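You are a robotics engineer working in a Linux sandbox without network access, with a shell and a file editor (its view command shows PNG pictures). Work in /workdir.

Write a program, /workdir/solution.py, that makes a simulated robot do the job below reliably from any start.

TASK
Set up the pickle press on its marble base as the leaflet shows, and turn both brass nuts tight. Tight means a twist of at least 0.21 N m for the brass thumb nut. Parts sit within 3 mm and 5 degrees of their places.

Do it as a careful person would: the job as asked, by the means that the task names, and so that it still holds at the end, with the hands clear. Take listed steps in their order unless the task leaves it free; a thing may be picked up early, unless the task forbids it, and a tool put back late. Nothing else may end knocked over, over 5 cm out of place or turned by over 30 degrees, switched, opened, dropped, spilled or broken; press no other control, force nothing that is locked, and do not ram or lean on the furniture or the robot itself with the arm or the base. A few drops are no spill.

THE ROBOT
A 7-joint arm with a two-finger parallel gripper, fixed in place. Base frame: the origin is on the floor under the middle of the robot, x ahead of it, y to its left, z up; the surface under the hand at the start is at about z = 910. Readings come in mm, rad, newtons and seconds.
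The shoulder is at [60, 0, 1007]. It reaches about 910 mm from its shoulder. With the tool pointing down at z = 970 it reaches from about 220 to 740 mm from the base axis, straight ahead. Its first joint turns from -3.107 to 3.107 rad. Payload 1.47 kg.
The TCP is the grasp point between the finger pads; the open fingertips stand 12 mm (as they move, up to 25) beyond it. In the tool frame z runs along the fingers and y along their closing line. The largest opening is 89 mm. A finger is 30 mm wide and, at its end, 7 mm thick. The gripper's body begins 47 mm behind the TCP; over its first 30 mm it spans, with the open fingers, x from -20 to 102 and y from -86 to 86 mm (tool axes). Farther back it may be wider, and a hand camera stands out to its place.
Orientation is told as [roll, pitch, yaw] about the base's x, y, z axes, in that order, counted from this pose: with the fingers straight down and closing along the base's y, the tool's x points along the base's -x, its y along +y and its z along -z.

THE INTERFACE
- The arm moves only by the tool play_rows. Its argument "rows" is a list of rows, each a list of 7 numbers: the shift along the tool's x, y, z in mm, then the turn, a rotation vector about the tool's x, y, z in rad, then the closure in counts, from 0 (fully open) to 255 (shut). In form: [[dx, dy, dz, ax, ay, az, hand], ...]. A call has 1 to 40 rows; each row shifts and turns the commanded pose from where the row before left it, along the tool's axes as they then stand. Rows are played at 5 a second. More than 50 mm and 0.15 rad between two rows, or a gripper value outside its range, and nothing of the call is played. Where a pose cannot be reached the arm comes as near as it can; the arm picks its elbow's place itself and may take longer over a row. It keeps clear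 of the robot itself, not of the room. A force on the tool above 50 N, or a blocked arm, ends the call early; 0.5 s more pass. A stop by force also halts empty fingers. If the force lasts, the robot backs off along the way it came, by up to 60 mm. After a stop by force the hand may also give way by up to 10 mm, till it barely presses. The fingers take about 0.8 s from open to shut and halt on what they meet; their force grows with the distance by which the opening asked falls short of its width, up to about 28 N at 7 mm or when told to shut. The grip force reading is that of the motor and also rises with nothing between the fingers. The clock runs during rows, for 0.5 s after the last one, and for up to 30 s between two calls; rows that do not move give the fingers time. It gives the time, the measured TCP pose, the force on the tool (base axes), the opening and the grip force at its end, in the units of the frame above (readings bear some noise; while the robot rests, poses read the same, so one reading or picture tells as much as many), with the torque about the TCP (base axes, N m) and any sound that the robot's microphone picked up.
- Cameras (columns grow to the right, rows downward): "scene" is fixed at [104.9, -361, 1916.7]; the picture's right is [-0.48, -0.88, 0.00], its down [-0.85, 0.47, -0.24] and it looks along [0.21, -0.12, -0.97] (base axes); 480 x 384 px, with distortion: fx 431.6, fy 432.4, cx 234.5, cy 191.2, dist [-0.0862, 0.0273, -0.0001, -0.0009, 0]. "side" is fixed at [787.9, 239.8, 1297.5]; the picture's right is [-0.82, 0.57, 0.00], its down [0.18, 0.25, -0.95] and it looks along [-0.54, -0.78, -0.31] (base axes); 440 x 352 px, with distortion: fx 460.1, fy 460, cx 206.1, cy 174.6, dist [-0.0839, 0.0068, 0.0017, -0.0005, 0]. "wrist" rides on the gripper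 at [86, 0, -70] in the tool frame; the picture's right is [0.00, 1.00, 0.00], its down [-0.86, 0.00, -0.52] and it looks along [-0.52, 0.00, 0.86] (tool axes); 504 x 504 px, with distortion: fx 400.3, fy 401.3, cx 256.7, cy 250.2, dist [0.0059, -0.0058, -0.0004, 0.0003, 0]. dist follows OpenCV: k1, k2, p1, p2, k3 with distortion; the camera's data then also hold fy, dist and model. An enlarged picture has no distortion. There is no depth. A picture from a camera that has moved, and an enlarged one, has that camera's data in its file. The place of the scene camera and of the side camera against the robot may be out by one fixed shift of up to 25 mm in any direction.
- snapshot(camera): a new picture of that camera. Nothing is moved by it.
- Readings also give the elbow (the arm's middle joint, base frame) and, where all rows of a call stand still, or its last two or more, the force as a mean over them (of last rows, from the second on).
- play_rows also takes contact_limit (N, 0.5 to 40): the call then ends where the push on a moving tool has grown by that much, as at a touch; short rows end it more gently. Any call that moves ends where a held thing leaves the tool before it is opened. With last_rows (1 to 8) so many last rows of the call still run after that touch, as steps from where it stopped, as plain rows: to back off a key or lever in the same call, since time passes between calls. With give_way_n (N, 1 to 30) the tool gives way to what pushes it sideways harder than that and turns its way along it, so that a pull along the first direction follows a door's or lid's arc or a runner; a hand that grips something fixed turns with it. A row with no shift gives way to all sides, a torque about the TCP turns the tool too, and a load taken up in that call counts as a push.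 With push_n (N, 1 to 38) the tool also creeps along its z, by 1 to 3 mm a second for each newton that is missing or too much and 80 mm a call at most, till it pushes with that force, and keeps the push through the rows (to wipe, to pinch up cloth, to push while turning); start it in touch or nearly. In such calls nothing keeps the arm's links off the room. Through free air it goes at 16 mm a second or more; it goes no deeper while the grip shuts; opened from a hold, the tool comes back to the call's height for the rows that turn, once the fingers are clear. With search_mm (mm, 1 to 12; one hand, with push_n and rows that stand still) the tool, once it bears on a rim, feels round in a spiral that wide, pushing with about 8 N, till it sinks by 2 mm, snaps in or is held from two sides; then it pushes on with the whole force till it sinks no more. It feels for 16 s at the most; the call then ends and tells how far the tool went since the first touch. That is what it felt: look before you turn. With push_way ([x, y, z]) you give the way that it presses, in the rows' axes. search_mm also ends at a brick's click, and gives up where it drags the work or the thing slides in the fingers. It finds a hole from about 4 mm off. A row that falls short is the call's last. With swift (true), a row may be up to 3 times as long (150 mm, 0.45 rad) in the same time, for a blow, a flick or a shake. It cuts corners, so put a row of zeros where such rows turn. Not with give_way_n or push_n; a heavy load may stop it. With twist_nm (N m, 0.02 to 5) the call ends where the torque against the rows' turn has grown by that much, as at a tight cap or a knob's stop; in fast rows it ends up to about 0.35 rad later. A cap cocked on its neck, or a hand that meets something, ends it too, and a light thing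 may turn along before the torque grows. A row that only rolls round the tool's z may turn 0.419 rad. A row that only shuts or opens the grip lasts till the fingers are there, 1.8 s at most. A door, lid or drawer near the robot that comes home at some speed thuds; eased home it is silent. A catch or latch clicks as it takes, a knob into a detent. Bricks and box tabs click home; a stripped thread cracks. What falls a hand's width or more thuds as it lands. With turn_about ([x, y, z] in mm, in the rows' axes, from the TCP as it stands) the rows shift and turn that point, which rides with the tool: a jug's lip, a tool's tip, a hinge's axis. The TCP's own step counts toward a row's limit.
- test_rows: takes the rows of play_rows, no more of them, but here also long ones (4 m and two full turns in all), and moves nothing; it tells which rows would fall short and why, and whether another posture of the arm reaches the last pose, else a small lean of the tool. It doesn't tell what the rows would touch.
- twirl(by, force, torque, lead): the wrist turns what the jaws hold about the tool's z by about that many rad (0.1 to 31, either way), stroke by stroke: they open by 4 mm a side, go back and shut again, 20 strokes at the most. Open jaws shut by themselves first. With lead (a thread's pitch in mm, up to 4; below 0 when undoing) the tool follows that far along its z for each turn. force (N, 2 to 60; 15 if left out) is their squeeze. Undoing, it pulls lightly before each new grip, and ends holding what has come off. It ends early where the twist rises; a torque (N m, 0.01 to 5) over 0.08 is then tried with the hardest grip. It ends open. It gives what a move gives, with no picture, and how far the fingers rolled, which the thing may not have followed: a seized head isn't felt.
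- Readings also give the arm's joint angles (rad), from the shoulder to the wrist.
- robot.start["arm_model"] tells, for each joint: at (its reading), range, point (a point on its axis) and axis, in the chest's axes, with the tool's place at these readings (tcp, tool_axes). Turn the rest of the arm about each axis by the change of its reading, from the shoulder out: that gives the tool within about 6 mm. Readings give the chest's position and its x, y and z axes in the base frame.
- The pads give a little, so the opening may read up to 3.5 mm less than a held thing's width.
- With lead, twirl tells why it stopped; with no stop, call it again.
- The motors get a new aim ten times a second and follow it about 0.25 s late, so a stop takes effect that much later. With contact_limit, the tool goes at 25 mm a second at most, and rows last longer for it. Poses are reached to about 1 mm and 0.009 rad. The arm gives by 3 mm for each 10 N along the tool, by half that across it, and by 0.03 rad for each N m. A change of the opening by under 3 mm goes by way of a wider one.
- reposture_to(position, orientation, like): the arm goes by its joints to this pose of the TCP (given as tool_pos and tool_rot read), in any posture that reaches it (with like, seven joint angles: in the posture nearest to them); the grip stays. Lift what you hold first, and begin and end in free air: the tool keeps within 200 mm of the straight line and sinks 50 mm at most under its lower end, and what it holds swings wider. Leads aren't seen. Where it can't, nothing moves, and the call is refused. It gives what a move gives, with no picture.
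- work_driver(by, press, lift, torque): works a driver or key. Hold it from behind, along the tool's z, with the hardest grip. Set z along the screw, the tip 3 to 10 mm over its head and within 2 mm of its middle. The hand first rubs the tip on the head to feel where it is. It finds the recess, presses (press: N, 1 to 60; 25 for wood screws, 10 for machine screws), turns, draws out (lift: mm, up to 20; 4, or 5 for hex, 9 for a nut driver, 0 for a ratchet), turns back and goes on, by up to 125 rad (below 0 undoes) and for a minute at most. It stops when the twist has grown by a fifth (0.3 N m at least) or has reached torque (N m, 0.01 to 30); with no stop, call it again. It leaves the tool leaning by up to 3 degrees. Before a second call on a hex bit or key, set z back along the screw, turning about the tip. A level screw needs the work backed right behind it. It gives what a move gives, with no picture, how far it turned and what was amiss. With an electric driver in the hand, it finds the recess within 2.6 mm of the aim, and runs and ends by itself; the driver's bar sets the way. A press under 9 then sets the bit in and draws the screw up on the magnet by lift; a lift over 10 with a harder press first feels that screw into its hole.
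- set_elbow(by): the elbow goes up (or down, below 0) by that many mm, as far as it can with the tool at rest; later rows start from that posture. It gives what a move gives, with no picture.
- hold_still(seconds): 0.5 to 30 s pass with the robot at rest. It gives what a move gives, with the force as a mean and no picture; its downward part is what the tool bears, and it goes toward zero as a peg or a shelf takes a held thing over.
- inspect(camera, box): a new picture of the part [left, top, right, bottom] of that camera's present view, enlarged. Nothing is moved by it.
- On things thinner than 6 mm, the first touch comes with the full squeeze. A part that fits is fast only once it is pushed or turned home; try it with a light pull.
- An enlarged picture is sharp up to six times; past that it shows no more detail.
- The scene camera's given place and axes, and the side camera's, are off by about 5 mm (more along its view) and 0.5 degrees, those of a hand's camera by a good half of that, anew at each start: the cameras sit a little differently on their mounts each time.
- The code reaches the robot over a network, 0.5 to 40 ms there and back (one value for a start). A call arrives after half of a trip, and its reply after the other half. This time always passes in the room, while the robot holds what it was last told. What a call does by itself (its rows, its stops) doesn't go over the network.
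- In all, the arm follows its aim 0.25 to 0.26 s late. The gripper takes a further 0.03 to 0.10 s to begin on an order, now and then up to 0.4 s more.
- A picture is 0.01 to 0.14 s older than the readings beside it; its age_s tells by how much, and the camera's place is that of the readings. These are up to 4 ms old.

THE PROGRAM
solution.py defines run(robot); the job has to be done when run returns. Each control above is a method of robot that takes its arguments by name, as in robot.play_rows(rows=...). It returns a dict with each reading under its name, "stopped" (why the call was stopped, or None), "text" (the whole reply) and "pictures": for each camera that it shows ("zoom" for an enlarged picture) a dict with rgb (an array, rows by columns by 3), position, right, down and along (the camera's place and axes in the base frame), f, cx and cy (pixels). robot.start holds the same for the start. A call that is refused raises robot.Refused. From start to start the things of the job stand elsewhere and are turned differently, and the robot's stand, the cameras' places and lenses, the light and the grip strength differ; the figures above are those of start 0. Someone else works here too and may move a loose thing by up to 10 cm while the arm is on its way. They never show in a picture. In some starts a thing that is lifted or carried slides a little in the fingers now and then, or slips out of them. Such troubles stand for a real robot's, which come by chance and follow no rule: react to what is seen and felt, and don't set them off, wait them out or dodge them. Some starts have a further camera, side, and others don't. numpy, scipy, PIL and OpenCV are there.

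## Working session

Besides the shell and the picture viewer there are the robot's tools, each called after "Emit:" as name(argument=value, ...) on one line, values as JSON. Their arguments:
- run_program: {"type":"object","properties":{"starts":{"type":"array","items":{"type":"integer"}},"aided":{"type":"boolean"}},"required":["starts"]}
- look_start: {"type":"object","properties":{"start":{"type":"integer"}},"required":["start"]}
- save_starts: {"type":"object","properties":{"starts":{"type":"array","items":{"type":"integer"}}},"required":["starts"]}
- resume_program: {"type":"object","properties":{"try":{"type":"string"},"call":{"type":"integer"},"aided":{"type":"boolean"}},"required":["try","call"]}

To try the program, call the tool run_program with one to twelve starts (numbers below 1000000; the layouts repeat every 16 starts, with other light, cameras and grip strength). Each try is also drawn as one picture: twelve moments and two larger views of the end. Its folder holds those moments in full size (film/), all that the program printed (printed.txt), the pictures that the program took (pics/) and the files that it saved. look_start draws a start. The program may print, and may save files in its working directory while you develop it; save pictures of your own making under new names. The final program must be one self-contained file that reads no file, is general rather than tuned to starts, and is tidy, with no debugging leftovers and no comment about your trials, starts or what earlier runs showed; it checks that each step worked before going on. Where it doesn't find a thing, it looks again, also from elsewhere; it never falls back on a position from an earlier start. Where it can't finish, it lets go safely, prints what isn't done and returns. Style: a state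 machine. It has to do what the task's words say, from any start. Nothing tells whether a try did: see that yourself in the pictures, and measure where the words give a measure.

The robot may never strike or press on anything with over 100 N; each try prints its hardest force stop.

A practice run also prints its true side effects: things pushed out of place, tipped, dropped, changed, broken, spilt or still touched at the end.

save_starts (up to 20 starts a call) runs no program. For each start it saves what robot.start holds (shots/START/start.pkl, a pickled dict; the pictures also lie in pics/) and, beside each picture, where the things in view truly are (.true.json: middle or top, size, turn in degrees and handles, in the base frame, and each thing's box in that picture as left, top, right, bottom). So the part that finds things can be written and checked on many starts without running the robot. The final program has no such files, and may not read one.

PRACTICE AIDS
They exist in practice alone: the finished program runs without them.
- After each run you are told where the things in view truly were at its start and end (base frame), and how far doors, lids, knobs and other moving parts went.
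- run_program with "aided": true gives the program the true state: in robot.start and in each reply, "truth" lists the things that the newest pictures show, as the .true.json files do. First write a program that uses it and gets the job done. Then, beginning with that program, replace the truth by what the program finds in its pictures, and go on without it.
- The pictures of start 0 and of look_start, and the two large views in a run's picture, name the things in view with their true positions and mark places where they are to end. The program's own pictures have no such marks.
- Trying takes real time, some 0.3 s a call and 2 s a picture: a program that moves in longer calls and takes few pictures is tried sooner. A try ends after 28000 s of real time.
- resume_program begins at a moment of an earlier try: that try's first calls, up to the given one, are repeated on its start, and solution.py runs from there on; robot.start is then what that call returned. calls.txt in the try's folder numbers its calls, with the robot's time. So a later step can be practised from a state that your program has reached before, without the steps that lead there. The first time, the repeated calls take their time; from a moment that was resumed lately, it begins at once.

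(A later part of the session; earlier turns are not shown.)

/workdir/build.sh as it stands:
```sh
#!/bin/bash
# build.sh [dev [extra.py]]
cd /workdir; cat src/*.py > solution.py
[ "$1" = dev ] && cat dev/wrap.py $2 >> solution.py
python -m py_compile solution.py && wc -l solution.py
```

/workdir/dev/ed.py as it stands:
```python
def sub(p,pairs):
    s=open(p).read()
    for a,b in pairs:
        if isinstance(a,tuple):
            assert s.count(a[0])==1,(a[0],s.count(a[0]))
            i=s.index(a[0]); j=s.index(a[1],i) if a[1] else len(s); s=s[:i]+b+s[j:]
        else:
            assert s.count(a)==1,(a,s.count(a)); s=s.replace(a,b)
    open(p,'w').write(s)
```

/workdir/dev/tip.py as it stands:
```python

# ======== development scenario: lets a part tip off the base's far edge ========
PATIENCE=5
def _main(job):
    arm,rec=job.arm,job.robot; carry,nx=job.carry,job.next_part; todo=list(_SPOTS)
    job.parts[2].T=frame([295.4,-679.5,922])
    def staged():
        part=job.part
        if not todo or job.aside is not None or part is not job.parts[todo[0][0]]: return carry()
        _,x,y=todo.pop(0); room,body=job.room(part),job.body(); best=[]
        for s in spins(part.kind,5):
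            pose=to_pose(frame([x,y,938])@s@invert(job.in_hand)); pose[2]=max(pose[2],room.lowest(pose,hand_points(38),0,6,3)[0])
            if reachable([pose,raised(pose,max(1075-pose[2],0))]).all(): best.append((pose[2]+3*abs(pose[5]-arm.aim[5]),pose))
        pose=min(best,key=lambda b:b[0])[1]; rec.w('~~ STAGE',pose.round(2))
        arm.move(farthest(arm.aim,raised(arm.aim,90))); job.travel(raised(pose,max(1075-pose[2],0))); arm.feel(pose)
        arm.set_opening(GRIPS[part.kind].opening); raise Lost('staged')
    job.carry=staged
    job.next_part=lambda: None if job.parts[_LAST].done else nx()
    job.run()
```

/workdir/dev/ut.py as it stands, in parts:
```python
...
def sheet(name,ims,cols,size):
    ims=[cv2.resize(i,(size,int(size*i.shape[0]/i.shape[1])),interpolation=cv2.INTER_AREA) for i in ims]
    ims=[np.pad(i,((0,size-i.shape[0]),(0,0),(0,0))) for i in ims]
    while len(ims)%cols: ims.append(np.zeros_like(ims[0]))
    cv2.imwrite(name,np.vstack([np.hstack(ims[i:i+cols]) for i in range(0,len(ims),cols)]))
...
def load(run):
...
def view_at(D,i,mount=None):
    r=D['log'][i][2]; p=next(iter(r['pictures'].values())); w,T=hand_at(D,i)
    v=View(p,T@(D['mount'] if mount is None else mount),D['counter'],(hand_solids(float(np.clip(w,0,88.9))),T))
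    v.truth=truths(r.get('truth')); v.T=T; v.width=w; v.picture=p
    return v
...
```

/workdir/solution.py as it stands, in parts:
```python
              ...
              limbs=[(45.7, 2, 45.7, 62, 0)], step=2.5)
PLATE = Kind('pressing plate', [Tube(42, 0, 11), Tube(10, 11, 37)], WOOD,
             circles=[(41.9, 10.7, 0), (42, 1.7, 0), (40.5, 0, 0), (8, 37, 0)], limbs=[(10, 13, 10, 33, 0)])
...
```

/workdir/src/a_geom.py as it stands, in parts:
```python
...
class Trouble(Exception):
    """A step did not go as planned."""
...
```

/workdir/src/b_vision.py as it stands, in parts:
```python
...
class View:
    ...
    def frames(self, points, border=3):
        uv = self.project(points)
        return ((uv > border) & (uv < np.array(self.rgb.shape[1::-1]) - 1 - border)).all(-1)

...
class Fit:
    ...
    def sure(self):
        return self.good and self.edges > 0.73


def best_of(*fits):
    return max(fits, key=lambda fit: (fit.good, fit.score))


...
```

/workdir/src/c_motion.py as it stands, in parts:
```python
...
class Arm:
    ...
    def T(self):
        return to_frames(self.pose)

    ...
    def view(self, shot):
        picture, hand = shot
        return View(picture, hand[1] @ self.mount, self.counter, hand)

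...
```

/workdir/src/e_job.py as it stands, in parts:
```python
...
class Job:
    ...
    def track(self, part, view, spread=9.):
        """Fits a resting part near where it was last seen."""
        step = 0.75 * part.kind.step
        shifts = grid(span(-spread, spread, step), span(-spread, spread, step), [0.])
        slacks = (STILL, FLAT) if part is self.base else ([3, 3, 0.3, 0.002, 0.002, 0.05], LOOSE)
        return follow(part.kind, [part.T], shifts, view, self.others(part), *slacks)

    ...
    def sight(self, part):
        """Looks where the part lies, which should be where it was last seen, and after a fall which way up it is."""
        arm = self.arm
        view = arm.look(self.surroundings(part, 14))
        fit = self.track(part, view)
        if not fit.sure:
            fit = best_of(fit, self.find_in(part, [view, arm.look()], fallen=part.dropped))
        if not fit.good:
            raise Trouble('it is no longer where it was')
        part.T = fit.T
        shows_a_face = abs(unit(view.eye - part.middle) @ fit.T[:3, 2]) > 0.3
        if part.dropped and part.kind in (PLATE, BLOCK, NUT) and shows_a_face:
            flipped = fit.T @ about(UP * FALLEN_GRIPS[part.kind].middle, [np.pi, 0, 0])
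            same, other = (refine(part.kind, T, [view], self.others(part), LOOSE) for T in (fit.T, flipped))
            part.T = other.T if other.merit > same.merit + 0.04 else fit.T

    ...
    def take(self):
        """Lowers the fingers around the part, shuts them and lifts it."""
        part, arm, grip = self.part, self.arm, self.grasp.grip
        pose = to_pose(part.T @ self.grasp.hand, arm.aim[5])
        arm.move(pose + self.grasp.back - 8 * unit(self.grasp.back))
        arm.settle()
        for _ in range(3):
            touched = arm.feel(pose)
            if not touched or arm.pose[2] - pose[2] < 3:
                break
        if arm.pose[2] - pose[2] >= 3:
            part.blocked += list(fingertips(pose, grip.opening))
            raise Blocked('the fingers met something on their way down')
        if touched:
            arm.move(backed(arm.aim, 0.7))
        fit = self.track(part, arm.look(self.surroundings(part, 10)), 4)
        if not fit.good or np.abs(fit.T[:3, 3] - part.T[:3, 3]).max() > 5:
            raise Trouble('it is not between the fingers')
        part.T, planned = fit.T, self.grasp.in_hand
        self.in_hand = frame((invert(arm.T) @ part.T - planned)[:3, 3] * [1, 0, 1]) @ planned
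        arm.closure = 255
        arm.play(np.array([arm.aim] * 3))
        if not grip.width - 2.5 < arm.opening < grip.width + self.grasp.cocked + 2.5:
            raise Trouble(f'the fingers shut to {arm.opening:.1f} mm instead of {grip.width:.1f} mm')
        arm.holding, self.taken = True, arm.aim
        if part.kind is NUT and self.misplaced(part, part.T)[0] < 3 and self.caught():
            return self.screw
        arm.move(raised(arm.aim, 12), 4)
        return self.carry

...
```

```bash
cd /workdir && cp release_041.py solution.py; grep -E "find|follow|STAGE|TROUBLE|left the|contact_limit|== take" runs/046_start164/trace.txt | sed 's/pressing plate//' | cut -c1-140 | tail -n +5; ls -la runs/046_start164/log.pkl; ls -l --time-style=full-iso runs/046_start164/pics/*.png | awk '{print $7}' | cut -c1-8 | sed -n '1p;$p'
```

```text
 10 159.6 ~~ STAGE [ 3.9871e+02 -6.0464e+02  9.9559e+02 -0.0000e+00 -2.6000e-01  4.8000e+00]
 14 169.0     play_ 20 {'contact_limit': 3.0} [397.9, -604.7, 995.9] [  0 -15 -85] F [-0.1, 0.0, -0.4] T [-0.01, -0.02, -0.02] w 19.5   
 25 183.7    find e0.60 c0.82  [ 402.6 -612.3  948.4] yaw -59.6 tilt 29.0
 25 183.7    find e0.46 c0.81  [ 141.1 -650.   952.6] yaw -119.9 tilt 136.9
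 53 237.9    find e0.58 c0.86  [ 404.6 -614.3  950.8] yaw -51.7 tilt 38.1
 53 237.9    find e0.42 c0.81  [ 245.7 -740.8  984.6] yaw -120.0 tilt 40.8
 53 237.9 !! TROUBLE it is nowhere to be seen
 62 278.7    find e0.70 c0.54  [ 407.1 -617.9  945.8] yaw -59.9 tilt 24.1
 62 278.7    find e0.00 c0.00  [ 0.   0.  18.5] yaw 0.0 tilt 0.0
 90 311.8    find e0.76 c0.78  [ 401.5 -610.9  948.9] yaw -29.4 tilt 30.6
 94 347.1    follow e0.84 c0.72  [ 402.2 -611.3  947. ] yaw 3.8 tilt 31.6
 94 347.1 == take 
 97 351.8     play_ 10 {'contact_limit': 3.0} [409.7, -607.8, 970.5] [-19 -13 -73] F [-0.7, 0.6, -0.6] T [-0.02, 0.01, 0.03] w 37.9   
 98 351.8    follow e0.00 c0.00  [ 402.2 -611.3  947. ] yaw 3.8 tilt 31.6
 98 351.8 !! TROUBLE it is not between the fingers
107 363.3    find e0.71 c0.78  [ 402.5 -612.7  947.8] yaw -27.9 tilt 28.8
107 363.3    find e0.52 c0.67  [ 392.9 -594.7  952. ] yaw -30.0 tilt 143.6
135 420.8    find e0.60 c0.83  [ 404.6 -614.1  951.7] yaw -54.2 tilt 38.3
135 420.8    find e0.54 c0.62  [ 401.3 -609.1  951.3] yaw -29.6 tilt 14.8
140 464.9    follow e0.83 c0.54  [ 402.3 -612.8  946.4] yaw 0.9 tilt 31.6
140 464.9 !! TROUBLE the hand finds no way to take it
149 482.0    find e0.88 c0.88  [ 402.3 -611.5  947.5] yaw -25.1 tilt 31.9
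153 497.5    follow e0.78 c0.26  [ 402.2 -612.   946.7] yaw 4.4 tilt 31.5
153 497.5 == take 
156 502.6     play_ 12 {'contact_limit': 3.0} [408.6, -600.8, 973.1] [-20 -18 -73] F [-0.7, -0.3, -0.4] T [0.02, -0.01, 0.01] w 38.0   
157 502.6    follow e0.00 c0.00  [ 402.2 -612.   946.7] yaw 4.4 tilt 31.5
157 502.6 !! TROUBLE it is not between the fingers
-rw-r--r-- 1 agent agent 33425250 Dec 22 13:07 runs/046_start164/log.pkl
00:00:00
00:00:00
```

```bash
cd /workdir && cat > /tmp/e.py <<'E'
exec(open('dev/ed.py').read())
sub('src/e_job.py',[
('''        if not fit.good or np.abs(fit.T[:3, 3] - part.T[:3, 3]).max() > 5:
            raise Trouble('it is not between the fingers')
        part.T, planned = fit.T, self.grasp.in_hand
''','''        if fit.good and np.abs(fit.T[:3, 3] - part.T[:3, 3]).max() <= 5:
            part.T = fit.T
        elif not fit.hidden:    # of a hidden part, the opening alone tells whether it is there
            raise Trouble('it is not between the fingers')
        planned = self.grasp.in_hand
''')])
sub('src/b_vision.py',[
('''        return self.good and self.edges > 0.73
''','''        return self.good and self.edges > 0.73

    @property
    def hidden(self):
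        return self.size < 45
''')])
E
python3 /tmp/e.py; cat > /tmp/a.py <<'E'
exec(open('/workdir/dev/ut.py').read())
D=load('046_start164'); sheet('/tmp/o.png',[view_at(D,i).rgb[:,:,::-1] for i in (94,98,153,157)],4,260)
E
python3 /tmp/a.py; sed -i 's/PATIENCE=5/PATIENCE=7/' dev/tip.py; python3 dev/mk.py 044_start164 33 "_SPOTS=[(2,399,-608)]; _LAST=2" dev/tip.py | tail -1 | cut -c1-50
```

```text
[('drip dish', np.True_), ('cucumber basket', np.T
```

View /tmp/o.png

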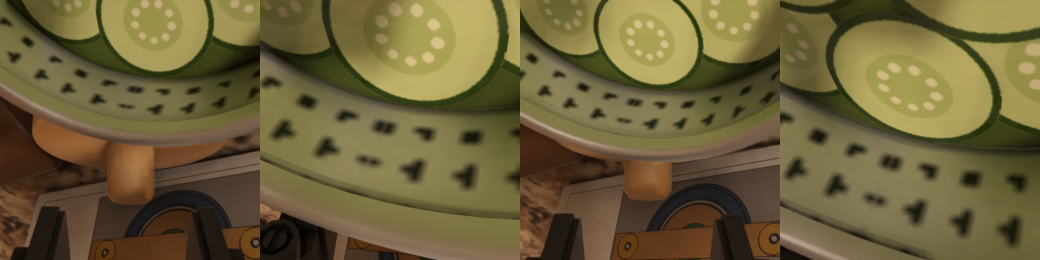

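```bash
cd /workdir && cat > /tmp/e.py <<'E'
exec(open('dev/ed.py').read())
sub('src/e_job.py',[
('''        fit = self.track(part, view)
        if not fit.sure:
''','''        fit = self.track(part, view)
        if fit.hidden and view.frames(part.middle):
            return
        if not fit.sure:
''')])
E
python3 /tmp/e.py; python3 dev/mk.py 044_start164 33 "_SPOTS=[(2,399,-608)]; _LAST=2" dev/tip.py | tail -1 | cut -c1-50
```

```text
[('drip dish', np.True_), ('cucumber basket', np.T
```

Emit:
resume_program(try="042_start164", call=81)

```text
start 164: the program ran to its end; ended at 256 s after 68 calls; force stops 0; side effects: none; picture: runs/047_start164/film.png
truly, at the start (base frame, mm): press base middle [389.0, -502.0, 985.0], turned -135.0 degrees; drip dish middle [594.0, -370.0, 934.0], turned -135.0 degrees; cucumber basket middle [467.0, -298.0, 955.0], turned -29.0 degrees; wooden pressing plate middle [295.0, -679.0, 940.0], turned -132.0 degrees; green pressing block middle [229.0, -626.0, 942.0], turned -132.0 degrees; cross bar middle [181.0, -707.0, 939.0], turned -42.0 degrees; brass thumb nut middle [204.0, -560.0, 930.0], turned -132.0 degrees; brass thumb nut middle [150.0, -600.0, 930.0], turned -13.0 degrees; blender plug middle [-53.0, -562.0, 1060.0], turned 135.0 degrees; bar board middle [223.0, -661.0, 920.0], turned -132.0 degrees
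truly, at the end (base frame, mm): press base middle [389.0, -502.0, 985.0], turned -135.0 degrees; drip dish middle [388.0, -501.0, 946.0], turned -136.0 degrees; cucumber basket middle [389.0, -503.0, 972.0], turned -29.0 degrees; wooden pressing plate middle [388.0, -502.0, 1001.0], turned -132.0 degrees; green pressing block middle [229.0, -626.0, 942.0], turned -132.0 degrees; cross bar middle [181.0, -707.0, 939.0], turned -42.0 degrees; brass thumb nut middle [204.0, -560.0, 930.0], turned -132.0 degrees; brass thumb nut middle [150.0, -600.0, 930.0], turned -13.0 degrees; pickle press leaflet middle [544.0, -615.0, 1055.0], turned -135.0 degrees; dish board middle [537.0, -353.0, 916.0], turned -135.0 degrees; bar board middle [223.0, -661.0, 920.0], turned -132.0 degrees; bowl cupboard drawer middle [237.0, -484.0, 786.0], slid to 0.0 (shut 0.0, open 475.0); nearly spent towel roll middle [613.0, -714.0, 932.0], turned -127.0 degrees; wine glass middle [410.0, -860.0, 1032.0], turned -135.0 degrees; browning dial middle [733.0, -543.0, 948.0], turned to 0.0 degrees (shut 0.0, open 250.0); blender cord middle [153.0, -765.0, 925.0]
truly, parts that move: browning dial turns from 0 (shut) to 250 (open) degrees: 0 at the start, 0 to 0 on the way, 0 at the end; bowl cupboard drawer slides from 0 (shut) to 475 (open) mm: 0 at the start, 0 to 0 on the way, 0 at the end; toaster lever slides from 0 (shut) to 48 (open) mm: -0 at the start, -0 to -0 on the way, -0 at the end; blender speed dial turns from 0 (shut) to 120 (open) degrees: 0 at the start, 0 to 0 on the way, 0 at the end
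pressing plate: staged
```

```bash
cd /workdir && grep -E "find|follow|TROUBLE|== (take|put|set)" runs/047_start164/trace.txt | sed 's/pressing plate//' | cut -c1-90 | tail -n +5; head -3 dev/fake.py | cut -c1-160; timeout 500 python3 dev/fake.py 7 12 2>&1 | tail -6 | cut -c1-200; ./build.sh && cp solution.py release_048.py; awk 'length>120' solution.py | wc -l; diff release_041.py solution.py | grep -c '^[<>]'
```

```text
 29 200.4    follow e0.76 c0.39  [ 402.1 -611.7  947.5] yaw 4.4 tilt 31.7
 29 200.4 == take 
 33 205.4    follow e0.00 c0.00  [ 402.1 -611.7  947.5] yaw 4.4 tilt 31.7
 38 215.3 == put_aside 
 44 225.3    follow e0.90 c0.78  [ 242.1 -467.7  928.6] yaw 0.1 tilt 0.1
 48 230.7    follow e0.89 c0.84  [ 242.  -468.2  928.5] yaw 0.1 tilt 0.0
 48 230.7 == take 
 52 235.7    follow e0.89 c0.76  [ 241.9 -467.9  928.5] yaw 0.1 tilt 0.0
 57 244.0 == set_down 
 58 244.0    follow e0.91 c0.57  [ 390.3 -502.4 1043.2] yaw 0.2 tilt 0.1
 64 251.3    follow e0.85 c0.72  [ 389.2 -502.1 1001.3] yaw 0.2 tilt 0.1
 67 255.2    follow e0.84 c0.75  [ 389.2 -501.8 1001.2] yaw 0.2 tilt 0.1
# kinematic stand-in for the robot with oracle vision: checks planning and clearances
exec(open('/workdir/dev/ut.py').read())
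import traceback
The press is set up and both nuts are tight.
layout 7: sim 403s calls 151 pics 59 cpu 3s; tight: [('set_down', 'dish', 3.0, 'base'), ('set_down', 'basket', 4.9, 'dish'), ('set_down', 'plate', 3.2, 'basket'), ('set_down', 'block', 3.1, 'plate'), 
The press is set up and both nuts are tight.
layout 12: sim 405s calls 150 pics 59 cpu 4s; tight: [('set_down', 'dish', 2.8, 'base'), ('set_down', 'basket', 4.9, 'dish'), ('set_down', 'plate', 3.6, 'basket'), ('set_down', 'block', 3.0, 'plate'),
1787 solution.py
0
58
```

Emit:
run_program(starts=[166,167,168,169,170,171,172,173,174,175,176,180])

```text
start 166: the program ran to its end; ended at 602 s after 234 calls; force stops 0; side effects: none; picture: runs/048_start166/film.png
truly, at the start (base frame, mm): press base middle [473.0, 357.0, 985.0], turned 54.0 degrees; drip dish middle [348.0, 605.0, 934.0], turned -40.0 degrees; cucumber basket middle [248.0, 509.0, 955.0], turned -39.0 degrees; wooden pressing plate middle [651.0, 296.0, 940.0], turned -43.0 degrees; green pressing block middle [597.0, 230.0, 942.0], turned -43.0 degrees; cross bar middle [698.0, 141.0, 919.0], turned 46.0 degrees; brass thumb nut middle [641.0, 196.0, 930.0], turned -46.0 degrees; brass thumb nut middle [606.0, 149.0, 930.0], turned 130.0 degrees; blender plug middle [562.0, -53.0, 1060.0], turned -135.0 degrees
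truly, at the end (base frame, mm): press base middle [473.0, 357.0, 985.0], turned 54.0 degrees; drip dish middle [473.0, 358.0, 946.0], turned -60.0 degrees; cucumber basket middle [473.0, 357.0, 972.0], turned -49.0 degrees; wooden pressing plate middle [473.0, 357.0, 1001.0], turned -49.0 degrees; green pressing block middle [473.0, 356.0, 1014.0], turned -52.0 degrees; cross bar middle [473.0, 358.0, 1044.0], turned 53.0 degrees; brass thumb nut middle [524.0, 426.0, 1061.0], turned -130.0 degrees; brass thumb nut middle [422.0, 288.0, 1061.0], turned 30.0 degrees; bar board middle [631.0, 224.0, 920.0], turned -43.0 degrees; pickle press leaflet middle [615.0, 544.0, 1055.0], turned -45.0 degrees; dish board middle [336.0, 547.0, 916.0], turned -40.0 degrees; blender plug middle [562.0, -53.0, 1060.0], turned -135.0 degrees; bowl cupboard drawer middle [484.0, 237.0, 786.0], slid to 0.0 (shut 0.0, open 475.0); blender cord middle [765.0, 153.0, 925.0]
truly, parts that move: bowl cupboard drawer slides from 0 (shut) to 475 (open) mm: 0 at the start, 0 to 0 on the way, 0 at the end; cancel button slides from 0 (shut) to 2 (open) mm: -0 at the start, -0 to -0 on the way, -0 at the end; browning dial turns from 0 (shut) to 250 (open) degrees: 0 at the start, 0 to 0 on the way, 0 at the end
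The press is set up and both nuts are tight.

start 167: the program ran to its end; ended at 837 s after 407 calls; force stops 0; side effects: none; picture: runs/048_start167/film.png
truly, at the start (base frame, mm): press base middle [341.0, -396.0, 985.0], turned 130.0 degrees; drip dish middle [583.0, -268.0, 934.0], turned -132.0 degrees; cucumber basket middle [458.0, -236.0, 955.0], turned -132.0 degrees; wooden pressing plate middle [296.0, -602.0, 940.0], turned -138.0 degrees; green pressing block middle [236.0, -543.0, 942.0], turned -138.0 degrees; cross bar middle [179.0, -619.0, 939.0], turned -48.0 degrees; brass thumb nut middle [217.0, -474.0, 930.0], turned -138.0 degrees; brass thumb nut middle [171.0, -516.0, 930.0], turned -138.0 degrees; dish board middle [525.0, -255.0, 916.0], turned -132.0 degrees; pickle press leaflet middle [544.0, -544.0, 1055.0], turned -135.0 degrees
truly, at the end (base frame, mm): press base middle [341.0, -396.0, 985.0], turned 130.0 degrees; drip dish middle [341.0, -396.0, 946.0], turned -137.0 degrees; cucumber basket middle [341.0, -396.0, 972.0], turned -137.0 degrees; wooden pressing plate middle [341.0, -396.0, 1001.0], turned -141.0 degrees; green pressing block middle [340.0, -396.0, 1014.0], turned -144.0 degrees; cross bar middle [342.0, -396.0, 1044.0], turned -50.0 degrees; brass thumb nut middle [396.0, -462.0, 1061.0], turned 124.0 degrees; brass thumb nut middle [286.0, -330.0, 1061.0], turned -86.0 degrees; dish board middle [525.0, -255.0, 916.0], turned -132.0 degrees; pickle press leaflet middle [544.0, -544.0, 1055.0], turned -135.0 degrees; bar board middle [226.0, -577.0, 920.0], turned -138.0 degrees; blender plug middle [-53.0, -491.0, 1060.0], turned 135.0 degrees; bowl cupboard drawer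 middle [237.0, -413.0, 786.0], slid to 0.0 (shut 0.0, open 475.0)
truly, parts that move: bowl cupboard drawer slides from 0 (shut) to 475 (open) mm: 0 at the start, 0 to 0 on the way, 0 at the end; cancel button slides from 0 (shut) to 2 (open) mm: -0 at the start, -0 to -0 on the way, -0 at the end; browning dial turns from 0 (shut) to 250 (open) degrees: 0 at the start, 0 to 0 on the way, 0 at the end; toaster lever slides from 0 (shut) to 48 (open) mm: -0 at the start, -0 to -0 on the way, -0 at the end; blender speed dial turns from 0 (shut) to 120 (open) degrees: 0 at the start, 0 to 0 on the way, 0 at the end
thumb nut: it slipped out of the fingers
thumb nut: it slipped out of the fingers
thumb nut: it slipped out of the fingers
thumb nut: it slipped out of the fingers
The press is set up and both nuts are tight.

start 168: the program ran to its end; ended at 557 s after 215 calls; force stops 0; side effects: none; picture: runs/048_start168/film.png
truly, at the start (base frame, mm): press base middle [389.0, -502.0, 985.0], turned -135.0 degrees; drip dish middle [594.0, -370.0, 934.0], turned -135.0 degrees; cucumber basket middle [502.0, -250.0, 955.0], turned 26.0 degrees; wooden pressing plate middle [312.0, -672.0, 940.0], turned -135.0 degrees; green pressing block middle [225.0, -634.0, 942.0], turned 38.0 degrees; cross bar middle [196.0, -695.0, 939.0], turned -45.0 degrees; brass thumb nut middle [248.0, -573.0, 930.0], turned 146.0 degrees; brass thumb nut middle [177.0, -577.0, 930.0], turned 158.0 degrees
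truly, at the end (base frame, mm): press base middle [389.0, -502.0, 985.0], turned -135.0 degrees; drip dish middle [388.0, -502.0, 946.0], turned -135.0 degrees; cucumber basket middle [390.0, -502.0, 972.0], turned 26.0 degrees; wooden pressing plate middle [390.0, -503.0, 1001.0], turned -134.0 degrees; green pressing block middle [390.0, -503.0, 1014.0], turned 68.0 degrees; cross bar middle [388.0, -502.0, 1044.0], turned 45.0 degrees; brass thumb nut middle [450.0, -441.0, 1061.0], turned 6.0 degrees; brass thumb nut middle [328.0, -563.0, 1061.0], turned 64.0 degrees; bar board middle [241.0, -650.0, 920.0], turned -135.0 degrees; pickle press leaflet middle [544.0, -615.0, 1055.0], turned -135.0 degrees; blender plug middle [-53.0, -562.0, 1060.0], turned 135.0 degrees; dish board middle [537.0, -353.0, 916.0], turned -135.0 degrees; blender cord middle [153.0, -765.0, 925.0]; bowl cupboard drawer middle [237.0, -484.0, 786.0], slid to 0.0 (shut 0.0, open 475.0); wine glass middle [410.0, -860.0, 1032.0], turned -135.0 degrees
truly, parts that move: cancel button slides from 0 (shut) to 2 (open) mm: -0 at the start, -0 to -0 on the way, -0 at the end; browning dial turns from 0 (shut) to 250 (open) degrees: 0 at the start, 0 to 0 on the way, 0 at the end; bowl cupboard drawer slides from 0 (shut) to 475 (open) mm: 0 at the start, 0 to 0 on the way, 0 at the end; toaster lever slides from 0 (shut) to 48 (open) mm: -0 at the start, -0 to -0 on the way, -0 at the end; blender speed dial turns from 0 (shut) to 120 (open) degrees: 0 at the start, 0 to 0 on the way, 0 at the end; blender drive turns from 0 (shut) to 180 (open) degrees: -0 at the start, -0 to -0 on the way, -0 at the end
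The press is set up and both nuts are tight.

start 169: the program ran to its end; ended at 554 s after 219 calls; force stops 0; side effects: none; picture: runs/048_start169/film.png
truly, at the start (base frame, mm): press base middle [328.0, -391.0, 985.0], turned -39.0 degrees; drip dish middle [583.0, -307.0, 934.0], turned -136.0 degrees; cucumber basket middle [418.0, -254.0, 955.0], turned -160.0 degrees; wooden pressing plate middle [297.0, -606.0, 940.0], turned -133.0 degrees; green pressing block middle [255.0, -524.0, 942.0], turned -47.0 degrees; cross bar middle [181.0, -632.0, 939.0], turned -43.0 degrees; brass thumb nut middle [208.0, -485.0, 930.0], turned -133.0 degrees; brass thumb nut middle [165.0, -530.0, 930.0], turned -133.0 degrees; dish board middle [527.0, -289.0, 916.0], turned -136.0 degrees; pickle press leaflet middle [544.0, -544.0, 1055.0], turned -135.0 degrees; bar board middle [225.0, -586.0, 920.0], turned -133.0 degrees; bowl cupboard drawer middle [237.0, -413.0, 786.0], slid to 0.0 (shut 0.0, open 475.0)
truly, at the end (base frame, mm): press base middle [328.0, -390.0, 985.0], turned -39.0 degrees; drip dish middle [328.0, -389.0, 946.0], turned -131.0 degrees; cucumber basket middle [329.0, -390.0, 972.0], turned -154.0 degrees; wooden pressing plate middle [328.0, -390.0, 1001.0], turned -128.0 degrees; green pressing block middle [328.0, -389.0, 1014.0], turned -42.0 degrees; cross bar middle [329.0, -390.0, 1044.0], turned -39.0 degrees; brass thumb nut middle [394.0, -445.0, 1061.0], turned 138.0 degrees; brass thumb nut middle [261.0, -336.0, 1061.0], turned 130.0 degrees; bar board middle [225.0, -586.0, 920.0], turned -133.0 degrees; blender plug middle [-53.0, -491.0, 1060.0], turned 135.0 degrees; dish board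 middle [527.0, -289.0, 916.0], turned -136.0 degrees; pickle press leaflet middle [544.0, -544.0, 1055.0], turned -135.0 degrees; bowl cupboard drawer middle [237.0, -413.0, 786.0], slid to 0.0 (shut 0.0, open 475.0)
truly, parts that move: bowl cupboard drawer slides from 0 (shut) to 475 (open) mm: 0 at the start, 0 to 0 on the way, 0 at the end; cancel button slides from 0 (shut) to 2 (open) mm: -0 at the start, -0 to -0 on the way, -0 at the end; browning dial turns from 0 (shut) to 250 (open) degrees: 0 at the start, 0 to 0 on the way, 0 at the end; toaster lever slides from 0 (shut) to 48 (open) mm: -0 at the start, -0 to -0 on the way, -0 at the end
The press is set up and both nuts are tight.

start 170: the program ran to its end; ended at 570 s after 214 calls; force stops 0; side effects: none; picture: runs/048_start170/film.png
truly, at the start (base frame, mm): press base middle [389.0, -431.0, 985.0], turned -135.0 degrees; drip dish middle [598.0, -285.0, 934.0], turned -130.0 degrees; cucumber basket middle [481.0, -209.0, 955.0], turned 37.0 degrees; wooden pressing plate middle [312.0, -602.0, 940.0], turned -135.0 degrees; green pressing block middle [236.0, -563.0, 942.0], turned 39.0 degrees; cross bar middle [196.0, -624.0, 939.0], turned -45.0 degrees; brass thumb nut middle [226.0, -478.0, 930.0], turned -135.0 degrees; brass thumb nut middle [183.0, -522.0, 930.0], turned -135.0 degrees; blender plug middle [-53.0, -491.0, 1060.0], turned 135.0 degrees; bar board middle [241.0, -580.0, 920.0], turned -135.0 degrees; blender cord middle [153.0, -694.0, 925.0]; bowl cupboard drawer middle [237.0, -413.0, 786.0], slid to 0.0 (shut 0.0, open 475.0); pickle press leaflet middle [544.0, -544.0, 1055.0], turned -135.0 degrees
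truly, at the end (base frame, mm): press base middle [389.0, -431.0, 985.0], turned -135.0 degrees; drip dish middle [389.0, -431.0, 946.0], turned -130.0 degrees; cucumber basket middle [389.0, -431.0, 972.0], turned 39.0 degrees; wooden pressing plate middle [389.0, -430.0, 1001.0], turned -135.0 degrees; green pressing block middle [389.0, -431.0, 1014.0], turned 38.0 degrees; cross bar middle [389.0, -432.0, 1044.0], turned -135.0 degrees; brass thumb nut middle [328.0, -492.0, 1061.0], turned 131.0 degrees; brass thumb nut middle [450.0, -370.0, 1061.0], turned 132.0 degrees; pickle press leaflet middle [544.0, -544.0, 1055.0], turned -135.0 degrees; bar board middle [241.0, -580.0, 920.0], turned -135.0 degrees; wine glass middle [410.0, -789.0, 1032.0], turned -135.0 degrees; blender cord middle [153.0, -694.0, 925.0]; blender plug middle [-53.0, -491.0, 1060.0], turned 135.0 degrees; dish board middle [540.0, -272.0, 916.0], turned -130.0 degrees; nearly spent towel roll middle [613.0, -644.0, 932.0], turned -127.0 degrees; binder clip middle [550.0, -812.0, 1067.0], turned -55.0 degrees
truly, parts that move: bowl cupboard drawer slides from 0 (shut) to 475 (open) mm: 0 at the start, 0 to 0 on the way, 0 at the end; cancel button slides from 0 (shut) to 2 (open) mm: -0 at the start, -0 to -0 on the way, -0 at the end; browning dial turns from 0 (shut) to 250 (open) degrees: 0 at the start, 0 to 0 on the way, 0 at the end; toaster lever slides from 0 (shut) to 48 (open) mm: -0 at the start, -0 to -0 on the way, -0 at the end
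The press is set up and both nuts are tight.

start 171: the program ran to its end; ended at 598 s after 235 calls; force stops 0; side effects: none; picture: runs/048_start171/film.png
truly, at the start (base frame, mm): press base middle [318.0, -502.0, 985.0], turned -135.0 degrees; drip dish middle [523.0, -370.0, 934.0], turned -135.0 degrees; cucumber basket middle [446.0, -247.0, 955.0], turned -34.0 degrees; wooden pressing plate middle [212.0, -684.0, 940.0], turned -133.0 degrees; green pressing block middle [146.0, -630.0, 942.0], turned -133.0 degrees; cross bar middle [97.0, -711.0, 939.0], turned -43.0 degrees; brass thumb nut middle [122.0, -563.0, 930.0], turned -133.0 degrees; brass thumb nut middle [80.0, -609.0, 930.0], turned -133.0 degrees; dish board middle [467.0, -353.0, 916.0], turned -135.0 degrees; pickle press leaflet middle [474.0, -615.0, 1055.0], turned -135.0 degrees
truly, at the end (base frame, mm): press base middle [318.0, -502.0, 985.0], turned -135.0 degrees; drip dish middle [318.0, -503.0, 946.0], turned -135.0 degrees; cucumber basket middle [318.0, -503.0, 972.0], turned -33.0 degrees; wooden pressing plate middle [318.0, -502.0, 1001.0], turned -135.0 degrees; green pressing block middle [318.0, -503.0, 1014.0], turned -118.0 degrees; cross bar middle [318.0, -502.0, 1044.0], turned 45.0 degrees; brass thumb nut middle [379.0, -441.0, 1061.0], turned 134.0 degrees; brass thumb nut middle [257.0, -563.0, 1061.0], turned 133.0 degrees; pickle press leaflet middle [474.0, -615.0, 1055.0], turned -135.0 degrees; bar board middle [140.0, -665.0, 920.0], turned -133.0 degrees; dish board middle [467.0, -353.0, 916.0], turned -135.0 degrees; blender plug middle [-123.0, -562.0, 1060.0], turned 135.0 degrees; wine glass middle [340.0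, -860.0, 1032.0], turned -135.0 degrees; blender cord middle [82.0, -765.0, 925.0]; bowl cupboard drawer middle [166.0, -484.0, 786.0], slid to 0.0 (shut 0.0, open 475.0); nearly spent towel roll middle [542.0, -714.0, 932.0], turned -127.0 degrees
truly, parts that move: cancel button slides from 0 (shut) to 2 (open) mm: -0 at the start, -0 to -0 on the way, -0 at the end; browning dial turns from 0 (shut) to 250 (open) degrees: 0 at the start, 0 to 0 on the way, 0 at the end; bowl cupboard drawer slides from 0 (shut) to 475 (open) mm: 0 at the start, 0 to 0 on the way, 0 at the end; toaster lever slides from 0 (shut) to 48 (open) mm: -0 at the start, -0 to -0 on the way, -0 at the end; blender speed dial turns from 0 (shut) to 120 (open) degrees: 0 at the start, 0 to 0 on the way, 0 at the end
The press is set up and both nuts are tight.

start 172: the program ran to its end; ended at 752 s after 323 calls; force stops 0; side effects: none; picture: runs/048_start172/film.png
truly, at the start (base frame, mm): press base middle [530.0, -30.0, 985.0], turned -90.0 degrees; drip dish middle [582.0, 208.0, 934.0], turned -90.0 degrees; cucumber basket middle [467.0, 150.0, 955.0], turned -90.0 degrees; wooden pressing plate middle [596.0, -205.0, 940.0], turned -90.0 degrees; green pressing block middle [511.0, -210.0, 942.0], turned -90.0 degrees; cross bar middle [530.0, -303.0, 939.0], turned 0.0 degrees; brass thumb nut middle [448.0, -178.0, 930.0], turned -90.0 degrees; brass thumb nut middle [437.0, -256.0, 930.0], turned -17.0 degrees; dish board middle [530.0, 180.0, 916.0], turned -90.0 degrees; pickle press leaflet middle [719.0, 0.0, 1055.0], turned -90.0 degrees; bar board middle [530.0, -240.0, 920.0], turned -90.0 degrees; blender plug middle [260.0,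 -385.0, 1060.0], turned 180.0 degrees; bowl cupboard drawer middle [409.0, -125.0, 786.0], slid to 0.0 (shut 0.0, open 475.0)
truly, at the end (base frame, mm): press base middle [529.0, -30.0, 985.0], turned -90.0 degrees; drip dish middle [529.0, -31.0, 946.0], turned -88.0 degrees; cucumber basket middle [530.0, -30.0, 972.0], turned -92.0 degrees; wooden pressing plate middle [529.0, -29.0, 1001.0], turned -90.0 degrees; green pressing block middle [530.0, -29.0, 1014.0], turned -86.0 degrees; cross bar middle [529.0, -30.0, 1044.0], turned -90.0 degrees; brass thumb nut middle [530.0, 56.0, 1061.0], turned 177.0 degrees; brass thumb nut middle [529.0, -116.0, 1061.0], turned 12.0 degrees; pickle press leaflet middle [719.0, 0.0, 1055.0], turned -90.0 degrees; bar board middle [530.0, -240.0, 920.0], turned -90.0 degrees; wine glass middle [798.0, -268.0, 1032.0], turned -90.0 degrees; blender cord middle [548.0, -383.0, 925.0]; dish board middle [530.0, 180.0, 916.0], turned -90.0 degrees; blender plug middle [260.0, -385.0, 1060.0], turned 180.0 degrees; nearly spent towel roll middle [838.0, -22.0, 932.0], turned -82.0 degrees; bowl cupboard drawer middle [409.0, -125.0, 786.0], slid to 0.0 (shut 0.0, open 475.0)
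truly, parts that move: bowl cupboard drawer slides from 0 (shut) to 475 (open) mm: 0 at the start, 0 to 0 on the way, 0 at the end; cancel button slides from 0 (shut) to 2 (open) mm: -0 at the start, -0 to -0 on the way, -0 at the end; browning dial turns from 0 (shut) to 250 (open) degrees: 0 at the start, 0 to 0 on the way, 0 at the end; toaster lever slides from 0 (shut) to 48 (open) mm: -0 at the start, -0 to -0 on the way, -0 at the end
drip dish: it slipped out of the fingers
thumb nut: it slipped out of the fingers
The press is set up and both nuts are tight.

start 173: the program ran to its end; ended at 616 s after 261 calls; force stops 0; side effects: none; picture: runs/048_start173/film.png
truly, at the start (base frame, mm): press base middle [232.0, -494.0, 985.0], turned 116.0 degrees; drip dish middle [488.0, -406.0, 934.0], turned -135.0 degrees; cucumber basket middle [338.0, -344.0, 955.0], turned 34.0 degrees; wooden pressing plate middle [206.0, -708.0, 940.0], turned -135.0 degrees; green pressing block middle [111.0, -655.0, 942.0], turned -134.0 degrees; cross bar middle [90.0, -730.0, 939.0], turned -45.0 degrees; brass thumb nut middle [120.0, -584.0, 930.0], turned -135.0 degrees; brass thumb nut middle [60.0, -627.0, 930.0], turned -37.0 degrees; dish board middle [431.0, -389.0, 916.0], turned -135.0 degrees
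truly, at the end (base frame, mm): press base middle [232.0, -494.0, 985.0], turned 116.0 degrees; drip dish middle [232.0, -494.0, 946.0], turned -137.0 degrees; cucumber basket middle [233.0, -494.0, 972.0], turned 31.0 degrees; wooden pressing plate middle [232.0, -494.0, 1001.0], turned -139.0 degrees; green pressing block middle [233.0, -495.0, 1014.0], turned -138.0 degrees; cross bar middle [232.0, -494.0, 1044.0], turned 116.0 degrees; brass thumb nut middle [269.0, -571.0, 1061.0], turned 129.0 degrees; brass thumb nut middle [195.0, -416.0, 1061.0], turned -134.0 degrees; dish board middle [431.0, -389.0, 916.0], turned -135.0 degrees; pickle press leaflet middle [438.0, -650.0, 1055.0], turned -135.0 degrees; bar board middle [134.0, -686.0, 920.0], turned -135.0 degrees; bowl cupboard drawer middle [131.0, -519.0, 786.0], slid to 0.0 (shut 0.0, open 475.0); blender plug middle [-159.0, -597.0, 1060.0], turned 135.0 degrees
truly, parts that move: bowl cupboard drawer slides from 0 (shut) to 475 (open) mm: 0 at the start, 0 to 0 on the way, 0 at the end; cancel button slides from 0 (shut) to 2 (open) mm: -0 at the start, -0 to -0 on the way, -0 at the end; browning dial turns from 0 (shut) to 250 (open) degrees: 0 at the start, 0 to 0 on the way, 0 at the end; toaster lever slides from 0 (shut) to 48 (open) mm: -0 at the start, -0 to -0 on the way, -0 at the end
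The press is set up and both nuts are tight.

start 174: the program ran to its end; ended at 611 s after 240 calls; force stops 0; side effects: none; picture: runs/048_start174/film.png
truly, at the start (base frame, mm): press base middle [340.0, -449.0, 985.0], turned -43.0 degrees; drip dish middle [611.0, -352.0, 934.0], turned -135.0 degrees; cucumber basket middle [467.0, -284.0, 955.0], turned -129.0 degrees; wooden pressing plate middle [304.0, -661.0, 940.0], turned -138.0 degrees; green pressing block middle [243.0, -601.0, 942.0], turned -138.0 degrees; cross bar middle [186.0, -677.0, 939.0], turned -48.0 degrees; brass thumb nut middle [225.0, -532.0, 930.0], turned -138.0 degrees; brass thumb nut middle [179.0, -574.0, 930.0], turned -138.0 degrees; blender plug middle [-53.0, -562.0, 1060.0], turned 135.0 degrees; bar board middle [233.0, -635.0, 920.0], turned -138.0 degrees
truly, at the end (base frame, mm): press base middle [341.0, -449.0, 985.0], turned -43.0 degrees; drip dish middle [341.0, -448.0, 946.0], turned -131.0 degrees; cucumber basket middle [341.0, -448.0, 972.0], turned -128.0 degrees; wooden pressing plate middle [340.0, -448.0, 1001.0], turned -136.0 degrees; green pressing block middle [340.0, -449.0, 1014.0], turned -136.0 degrees; cross bar middle [340.0, -449.0, 1044.0], turned -43.0 degrees; brass thumb nut middle [404.0, -508.0, 1061.0], turned 131.0 degrees; brass thumb nut middle [278.0, -390.0, 1061.0], turned 132.0 degrees; bar board middle [233.0, -635.0, 920.0], turned -138.0 degrees; pickle press leaflet middle [544.0, -615.0, 1055.0], turned -135.0 degrees; dish board middle [554.0, -335.0, 916.0], turned -135.0 degrees; blender plug middle [-53.0, -562.0, 1060.0], turned 135.0 degrees; bowl cupboard drawer middle [237.0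, -484.0, 786.0], slid to 0.0 (shut 0.0, open 475.0)
truly, parts that move: bowl cupboard drawer slides from 0 (shut) to 475 (open) mm: 0 at the start, 0 to 0 on the way, 0 at the end; cancel button slides from 0 (shut) to 2 (open) mm: -0 at the start, -0 to -0 on the way, -0 at the end; browning dial turns from 0 (shut) to 250 (open) degrees: 0 at the start, 0 to 0 on the way, 0 at the end; toaster lever slides from 0 (shut) to 48 (open) mm: -0 at the start, -0 to -0 on the way, -0 at the end
cross bar: it slipped out of the fingers
The press is set up and both nuts are tight.

start 175: the program ran to its end; ended at 573 s after 213 calls; force stops 0; side effects: none; picture: runs/048_start175/film.png
truly, at the start (base frame, mm): press base middle [530.0, -30.0, 985.0], turned -90.0 degrees; drip dish middle [572.0, 231.0, 934.0], turned -84.0 degrees; cucumber basket middle [443.0, 185.0, 955.0], turned 85.0 degrees; wooden pressing plate middle [596.0, -205.0, 940.0], turned -90.0 degrees; green pressing block middle [511.0, -210.0, 942.0], turned -90.0 degrees; cross bar middle [530.0, -303.0, 939.0], turned 0.0 degrees; brass thumb nut middle [448.0, -178.0, 930.0], turned -90.0 degrees; brass thumb nut middle [435.0, -236.0, 930.0], turned 86.0 degrees; blender plug middle [260.0, -385.0, 1060.0], turned 180.0 degrees; bar board middle [530.0, -240.0, 920.0], turned -90.0 degrees
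truly, at the end (base frame, mm): press base middle [530.0, -30.0, 985.0], turned -90.0 degrees; drip dish middle [530.0, -30.0, 946.0], turned -99.0 degrees; cucumber basket middle [530.0, -30.0, 972.0], turned 87.0 degrees; wooden pressing plate middle [530.0, -30.0, 1001.0], turned -90.0 degrees; green pressing block middle [530.0, -30.0, 1014.0], turned -105.0 degrees; cross bar middle [531.0, -30.0, 1044.0], turned -90.0 degrees; brass thumb nut middle [530.0, -116.0, 1061.0], turned 179.0 degrees; brass thumb nut middle [530.0, 56.0, 1061.0], turned -3.0 degrees; pickle press leaflet middle [719.0, 0.0, 1055.0], turned -90.0 degrees; dish board middle [523.0, 198.0, 916.0], turned -84.0 degrees; cancel button middle [807.0, 184.0, 987.0], slid to -0.0 (shut 0.0, open 2.0); browning dial middle [802.0, 184.0, 948.0], turned to 0.0 degrees (shut 0.0, open 250.0); bar board middle [530.0, -240.0, 920.0], turned -90.0 degrees; nearly spent towel roll middle [838.0, -22.0, 932.0], turned -82.0 degrees; toaster lever middle [875.0, 189.0, 1020.0], slid to -0.0 (shut 0.0, open 48.0); wine glass middle [798.0, -268.0, 1032.0], turned -90.0 degrees
truly, parts that move: cancel button slides from 0 (shut) to 2 (open) mm: -0 at the start, -0 to -0 on the way, -0 at the end; browning dial turns from 0 (shut) to 250 (open) degrees: 0 at the start, 0 to 0 on the way, 0 at the end; toaster lever slides from 0 (shut) to 48 (open) mm: -0 at the start, -0 to -0 on the way, -0 at the end; blender speed dial turns from 0 (shut) to 120 (open) degrees: 0 at the start, 0 to 0 on the way, 0 at the end
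The press is set up and both nuts are tight.

start 176: the program ran to its end; ended at 657 s after 276 calls; force stops 0; side effects: none; picture: runs/048_start176/film.png
truly, at the start (base frame, mm): press base middle [389.0, -502.0, 985.0], turned -135.0 degrees; drip dish middle [584.0, -341.0, 934.0], turned -143.0 degrees; cucumber basket middle [469.0, -283.0, 955.0], turned -143.0 degrees; wooden pressing plate middle [278.0, -689.0, 940.0], turned -138.0 degrees; green pressing block middle [217.0, -628.0, 942.0], turned -138.0 degrees; cross bar middle [161.0, -705.0, 939.0], turned -48.0 degrees; brass thumb nut middle [199.0, -560.0, 930.0], turned -138.0 degrees; brass thumb nut middle [153.0, -601.0, 930.0], turned -138.0 degrees; blender plug middle [-53.0, -562.0, 1060.0], turned 135.0 degrees; bar board middle [208.0, -663.0, 920.0], turned -138.0 degrees; blender cord middle [153.0, -765.0, 925.0]; bowl cupboard drawer middle [237.0, -484.0, 786.0], slid to 0.0 (shut 0.0, open 475.0)
truly, at the end (base frame, mm): press base middle [389.0, -502.0, 985.0], turned -135.0 degrees; drip dish middle [389.0, -502.0, 946.0], turned -132.0 degrees; cucumber basket middle [389.0, -502.0, 972.0], turned -143.0 degrees; wooden pressing plate middle [390.0, -503.0, 1001.0], turned -135.0 degrees; green pressing block middle [390.0, -502.0, 1014.0], turned -142.0 degrees; cross bar middle [389.0, -501.0, 1044.0], turned 45.0 degrees; brass thumb nut middle [450.0, -441.0, 1061.0], turned 129.0 degrees; brass thumb nut middle [328.0, -563.0, 1061.0], turned 129.0 degrees; pickle press leaflet middle [553.0, -597.0, 1055.0], turned -135.0 degrees; bar board middle [208.0, -663.0, 920.0], turned -138.0 degrees; blender plug middle [-53.0, -562.0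, 1060.0], turned 135.0 degrees; blender cord middle [153.0, -765.0, 925.0]; dish board middle [531.0, -316.0, 916.0], turned -143.0 degrees; bowl cupboard drawer middle [237.0, -484.0, 786.0], slid to 0.0 (shut 0.0, open 475.0); wine glass middle [410.0, -860.0, 1032.0], turned -135.0 degrees
truly, parts that move: bowl cupboard drawer slides from 0 (shut) to 475 (open) mm: 0 at the start, 0 to 0 on the way, 0 at the end; cancel button slides from 0 (shut) to 2 (open) mm: -0 at the start, -0 to -0 on the way, -0 at the end; browning dial turns from 0 (shut) to 250 (open) degrees: 0 at the start, 0 to 0 on the way, 0 at the end; toaster lever slides from 0 (shut) to 48 (open) mm: -0 at the start, -0 to -0 on the way, -0 at the end
drip dish: it slipped out of the fingers
pressing plate: it slipped out of the fingers
The press is set up and both nuts are tight.

start 180: the program ran to its end; ended at 623 s after 238 calls; force stops 0; side effects: none; picture: runs/048_start180/film.png
truly, at the start (base frame, mm): press base middle [389.0, -502.0, 985.0], turned -135.0 degrees; drip dish middle [594.0, -371.0, 934.0], turned -135.0 degrees; cucumber basket middle [467.0, -298.0, 955.0], turned -29.0 degrees; wooden pressing plate middle [295.0, -679.0, 940.0], turned -132.0 degrees; green pressing block middle [229.0, -626.0, 942.0], turned -132.0 degrees; cross bar middle [180.0, -708.0, 939.0], turned -42.0 degrees; brass thumb nut middle [204.0, -560.0, 930.0], turned -132.0 degrees; brass thumb nut middle [150.0, -600.0, 930.0], turned -13.0 degrees; dish board middle [537.0, -354.0, 916.0], turned -135.0 degrees
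truly, at the end (base frame, mm): press base middle [389.0, -502.0, 985.0], turned -135.0 degrees; drip dish middle [389.0, -503.0, 946.0], turned -150.0 degrees; cucumber basket middle [389.0, -503.0, 972.0], turned -29.0 degrees; wooden pressing plate middle [389.0, -503.0, 1001.0], turned -132.0 degrees; green pressing block middle [389.0, -503.0, 1014.0], turned -132.0 degrees; cross bar middle [389.0, -503.0, 1044.0], turned 45.0 degrees; brass thumb nut middle [450.0, -441.0, 1061.0], turned 135.0 degrees; brass thumb nut middle [328.0, -563.0, 1061.0], turned -166.0 degrees; pickle press leaflet middle [544.0, -615.0, 1055.0], turned -135.0 degrees; bar board middle [223.0, -661.0, 920.0], turned -132.0 degrees; blender plug middle [-53.0, -562.0, 1060.0], turned 135.0 degrees; dish board middle [537.0, -354.0, 916.0], turned -135.0 degrees; blender cord middle [153.0, -765.0, 925.0]; bowl cupboard drawer middle [237.0, -484.0, 786.0], slid to 0.0 (shut 0.0, open 475.0); wine glass middle [410.0, -860.0, 1032.0], turned -135.0 degrees
truly, parts that move: cancel button slides from 0 (shut) to 2 (open) mm: -0 at the start, -0 to -0 on the way, -0 at the end; browning dial turns from 0 (shut) to 250 (open) degrees: 0 at the start, 0 to 0 on the way, 0 at the end; bowl cupboard drawer slides from 0 (shut) to 475 (open) mm: 0 at the start, 0 to 0 on the way, 0 at the end; toaster lever slides from 0 (shut) to 48 (open) mm: -0 at the start, -0 to -0 on the way, -0 at the end; blender speed dial turns from 0 (shut) to 120 (open) degrees: 0 at the start, 0 to 0 on the way, 0 at the end
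The press is set up and both nuts are tight.
```

```bash
cd /workdir && cmp solution.py release_048.py && echo same && wc -l solution.py && python3 -c "import ast;ast.parse(open('solution.py').read());print('parses')" && grep -nE "open\(|pickle|np\.load|np\.save|imwrite|imread|truth" solution.py; ls runs | tail -15
```

```text
same
1787 solution.py
parses
1:"""Sets up the pickle press on its marble base and turns both brass nuts tight.
045_start164
046_start164
047_start164
048_start166
048_start167
048_start168
048_start169
048_start170
048_start171
048_start172
048_start173
048_start174
048_start175
048_start176
048_start180
```

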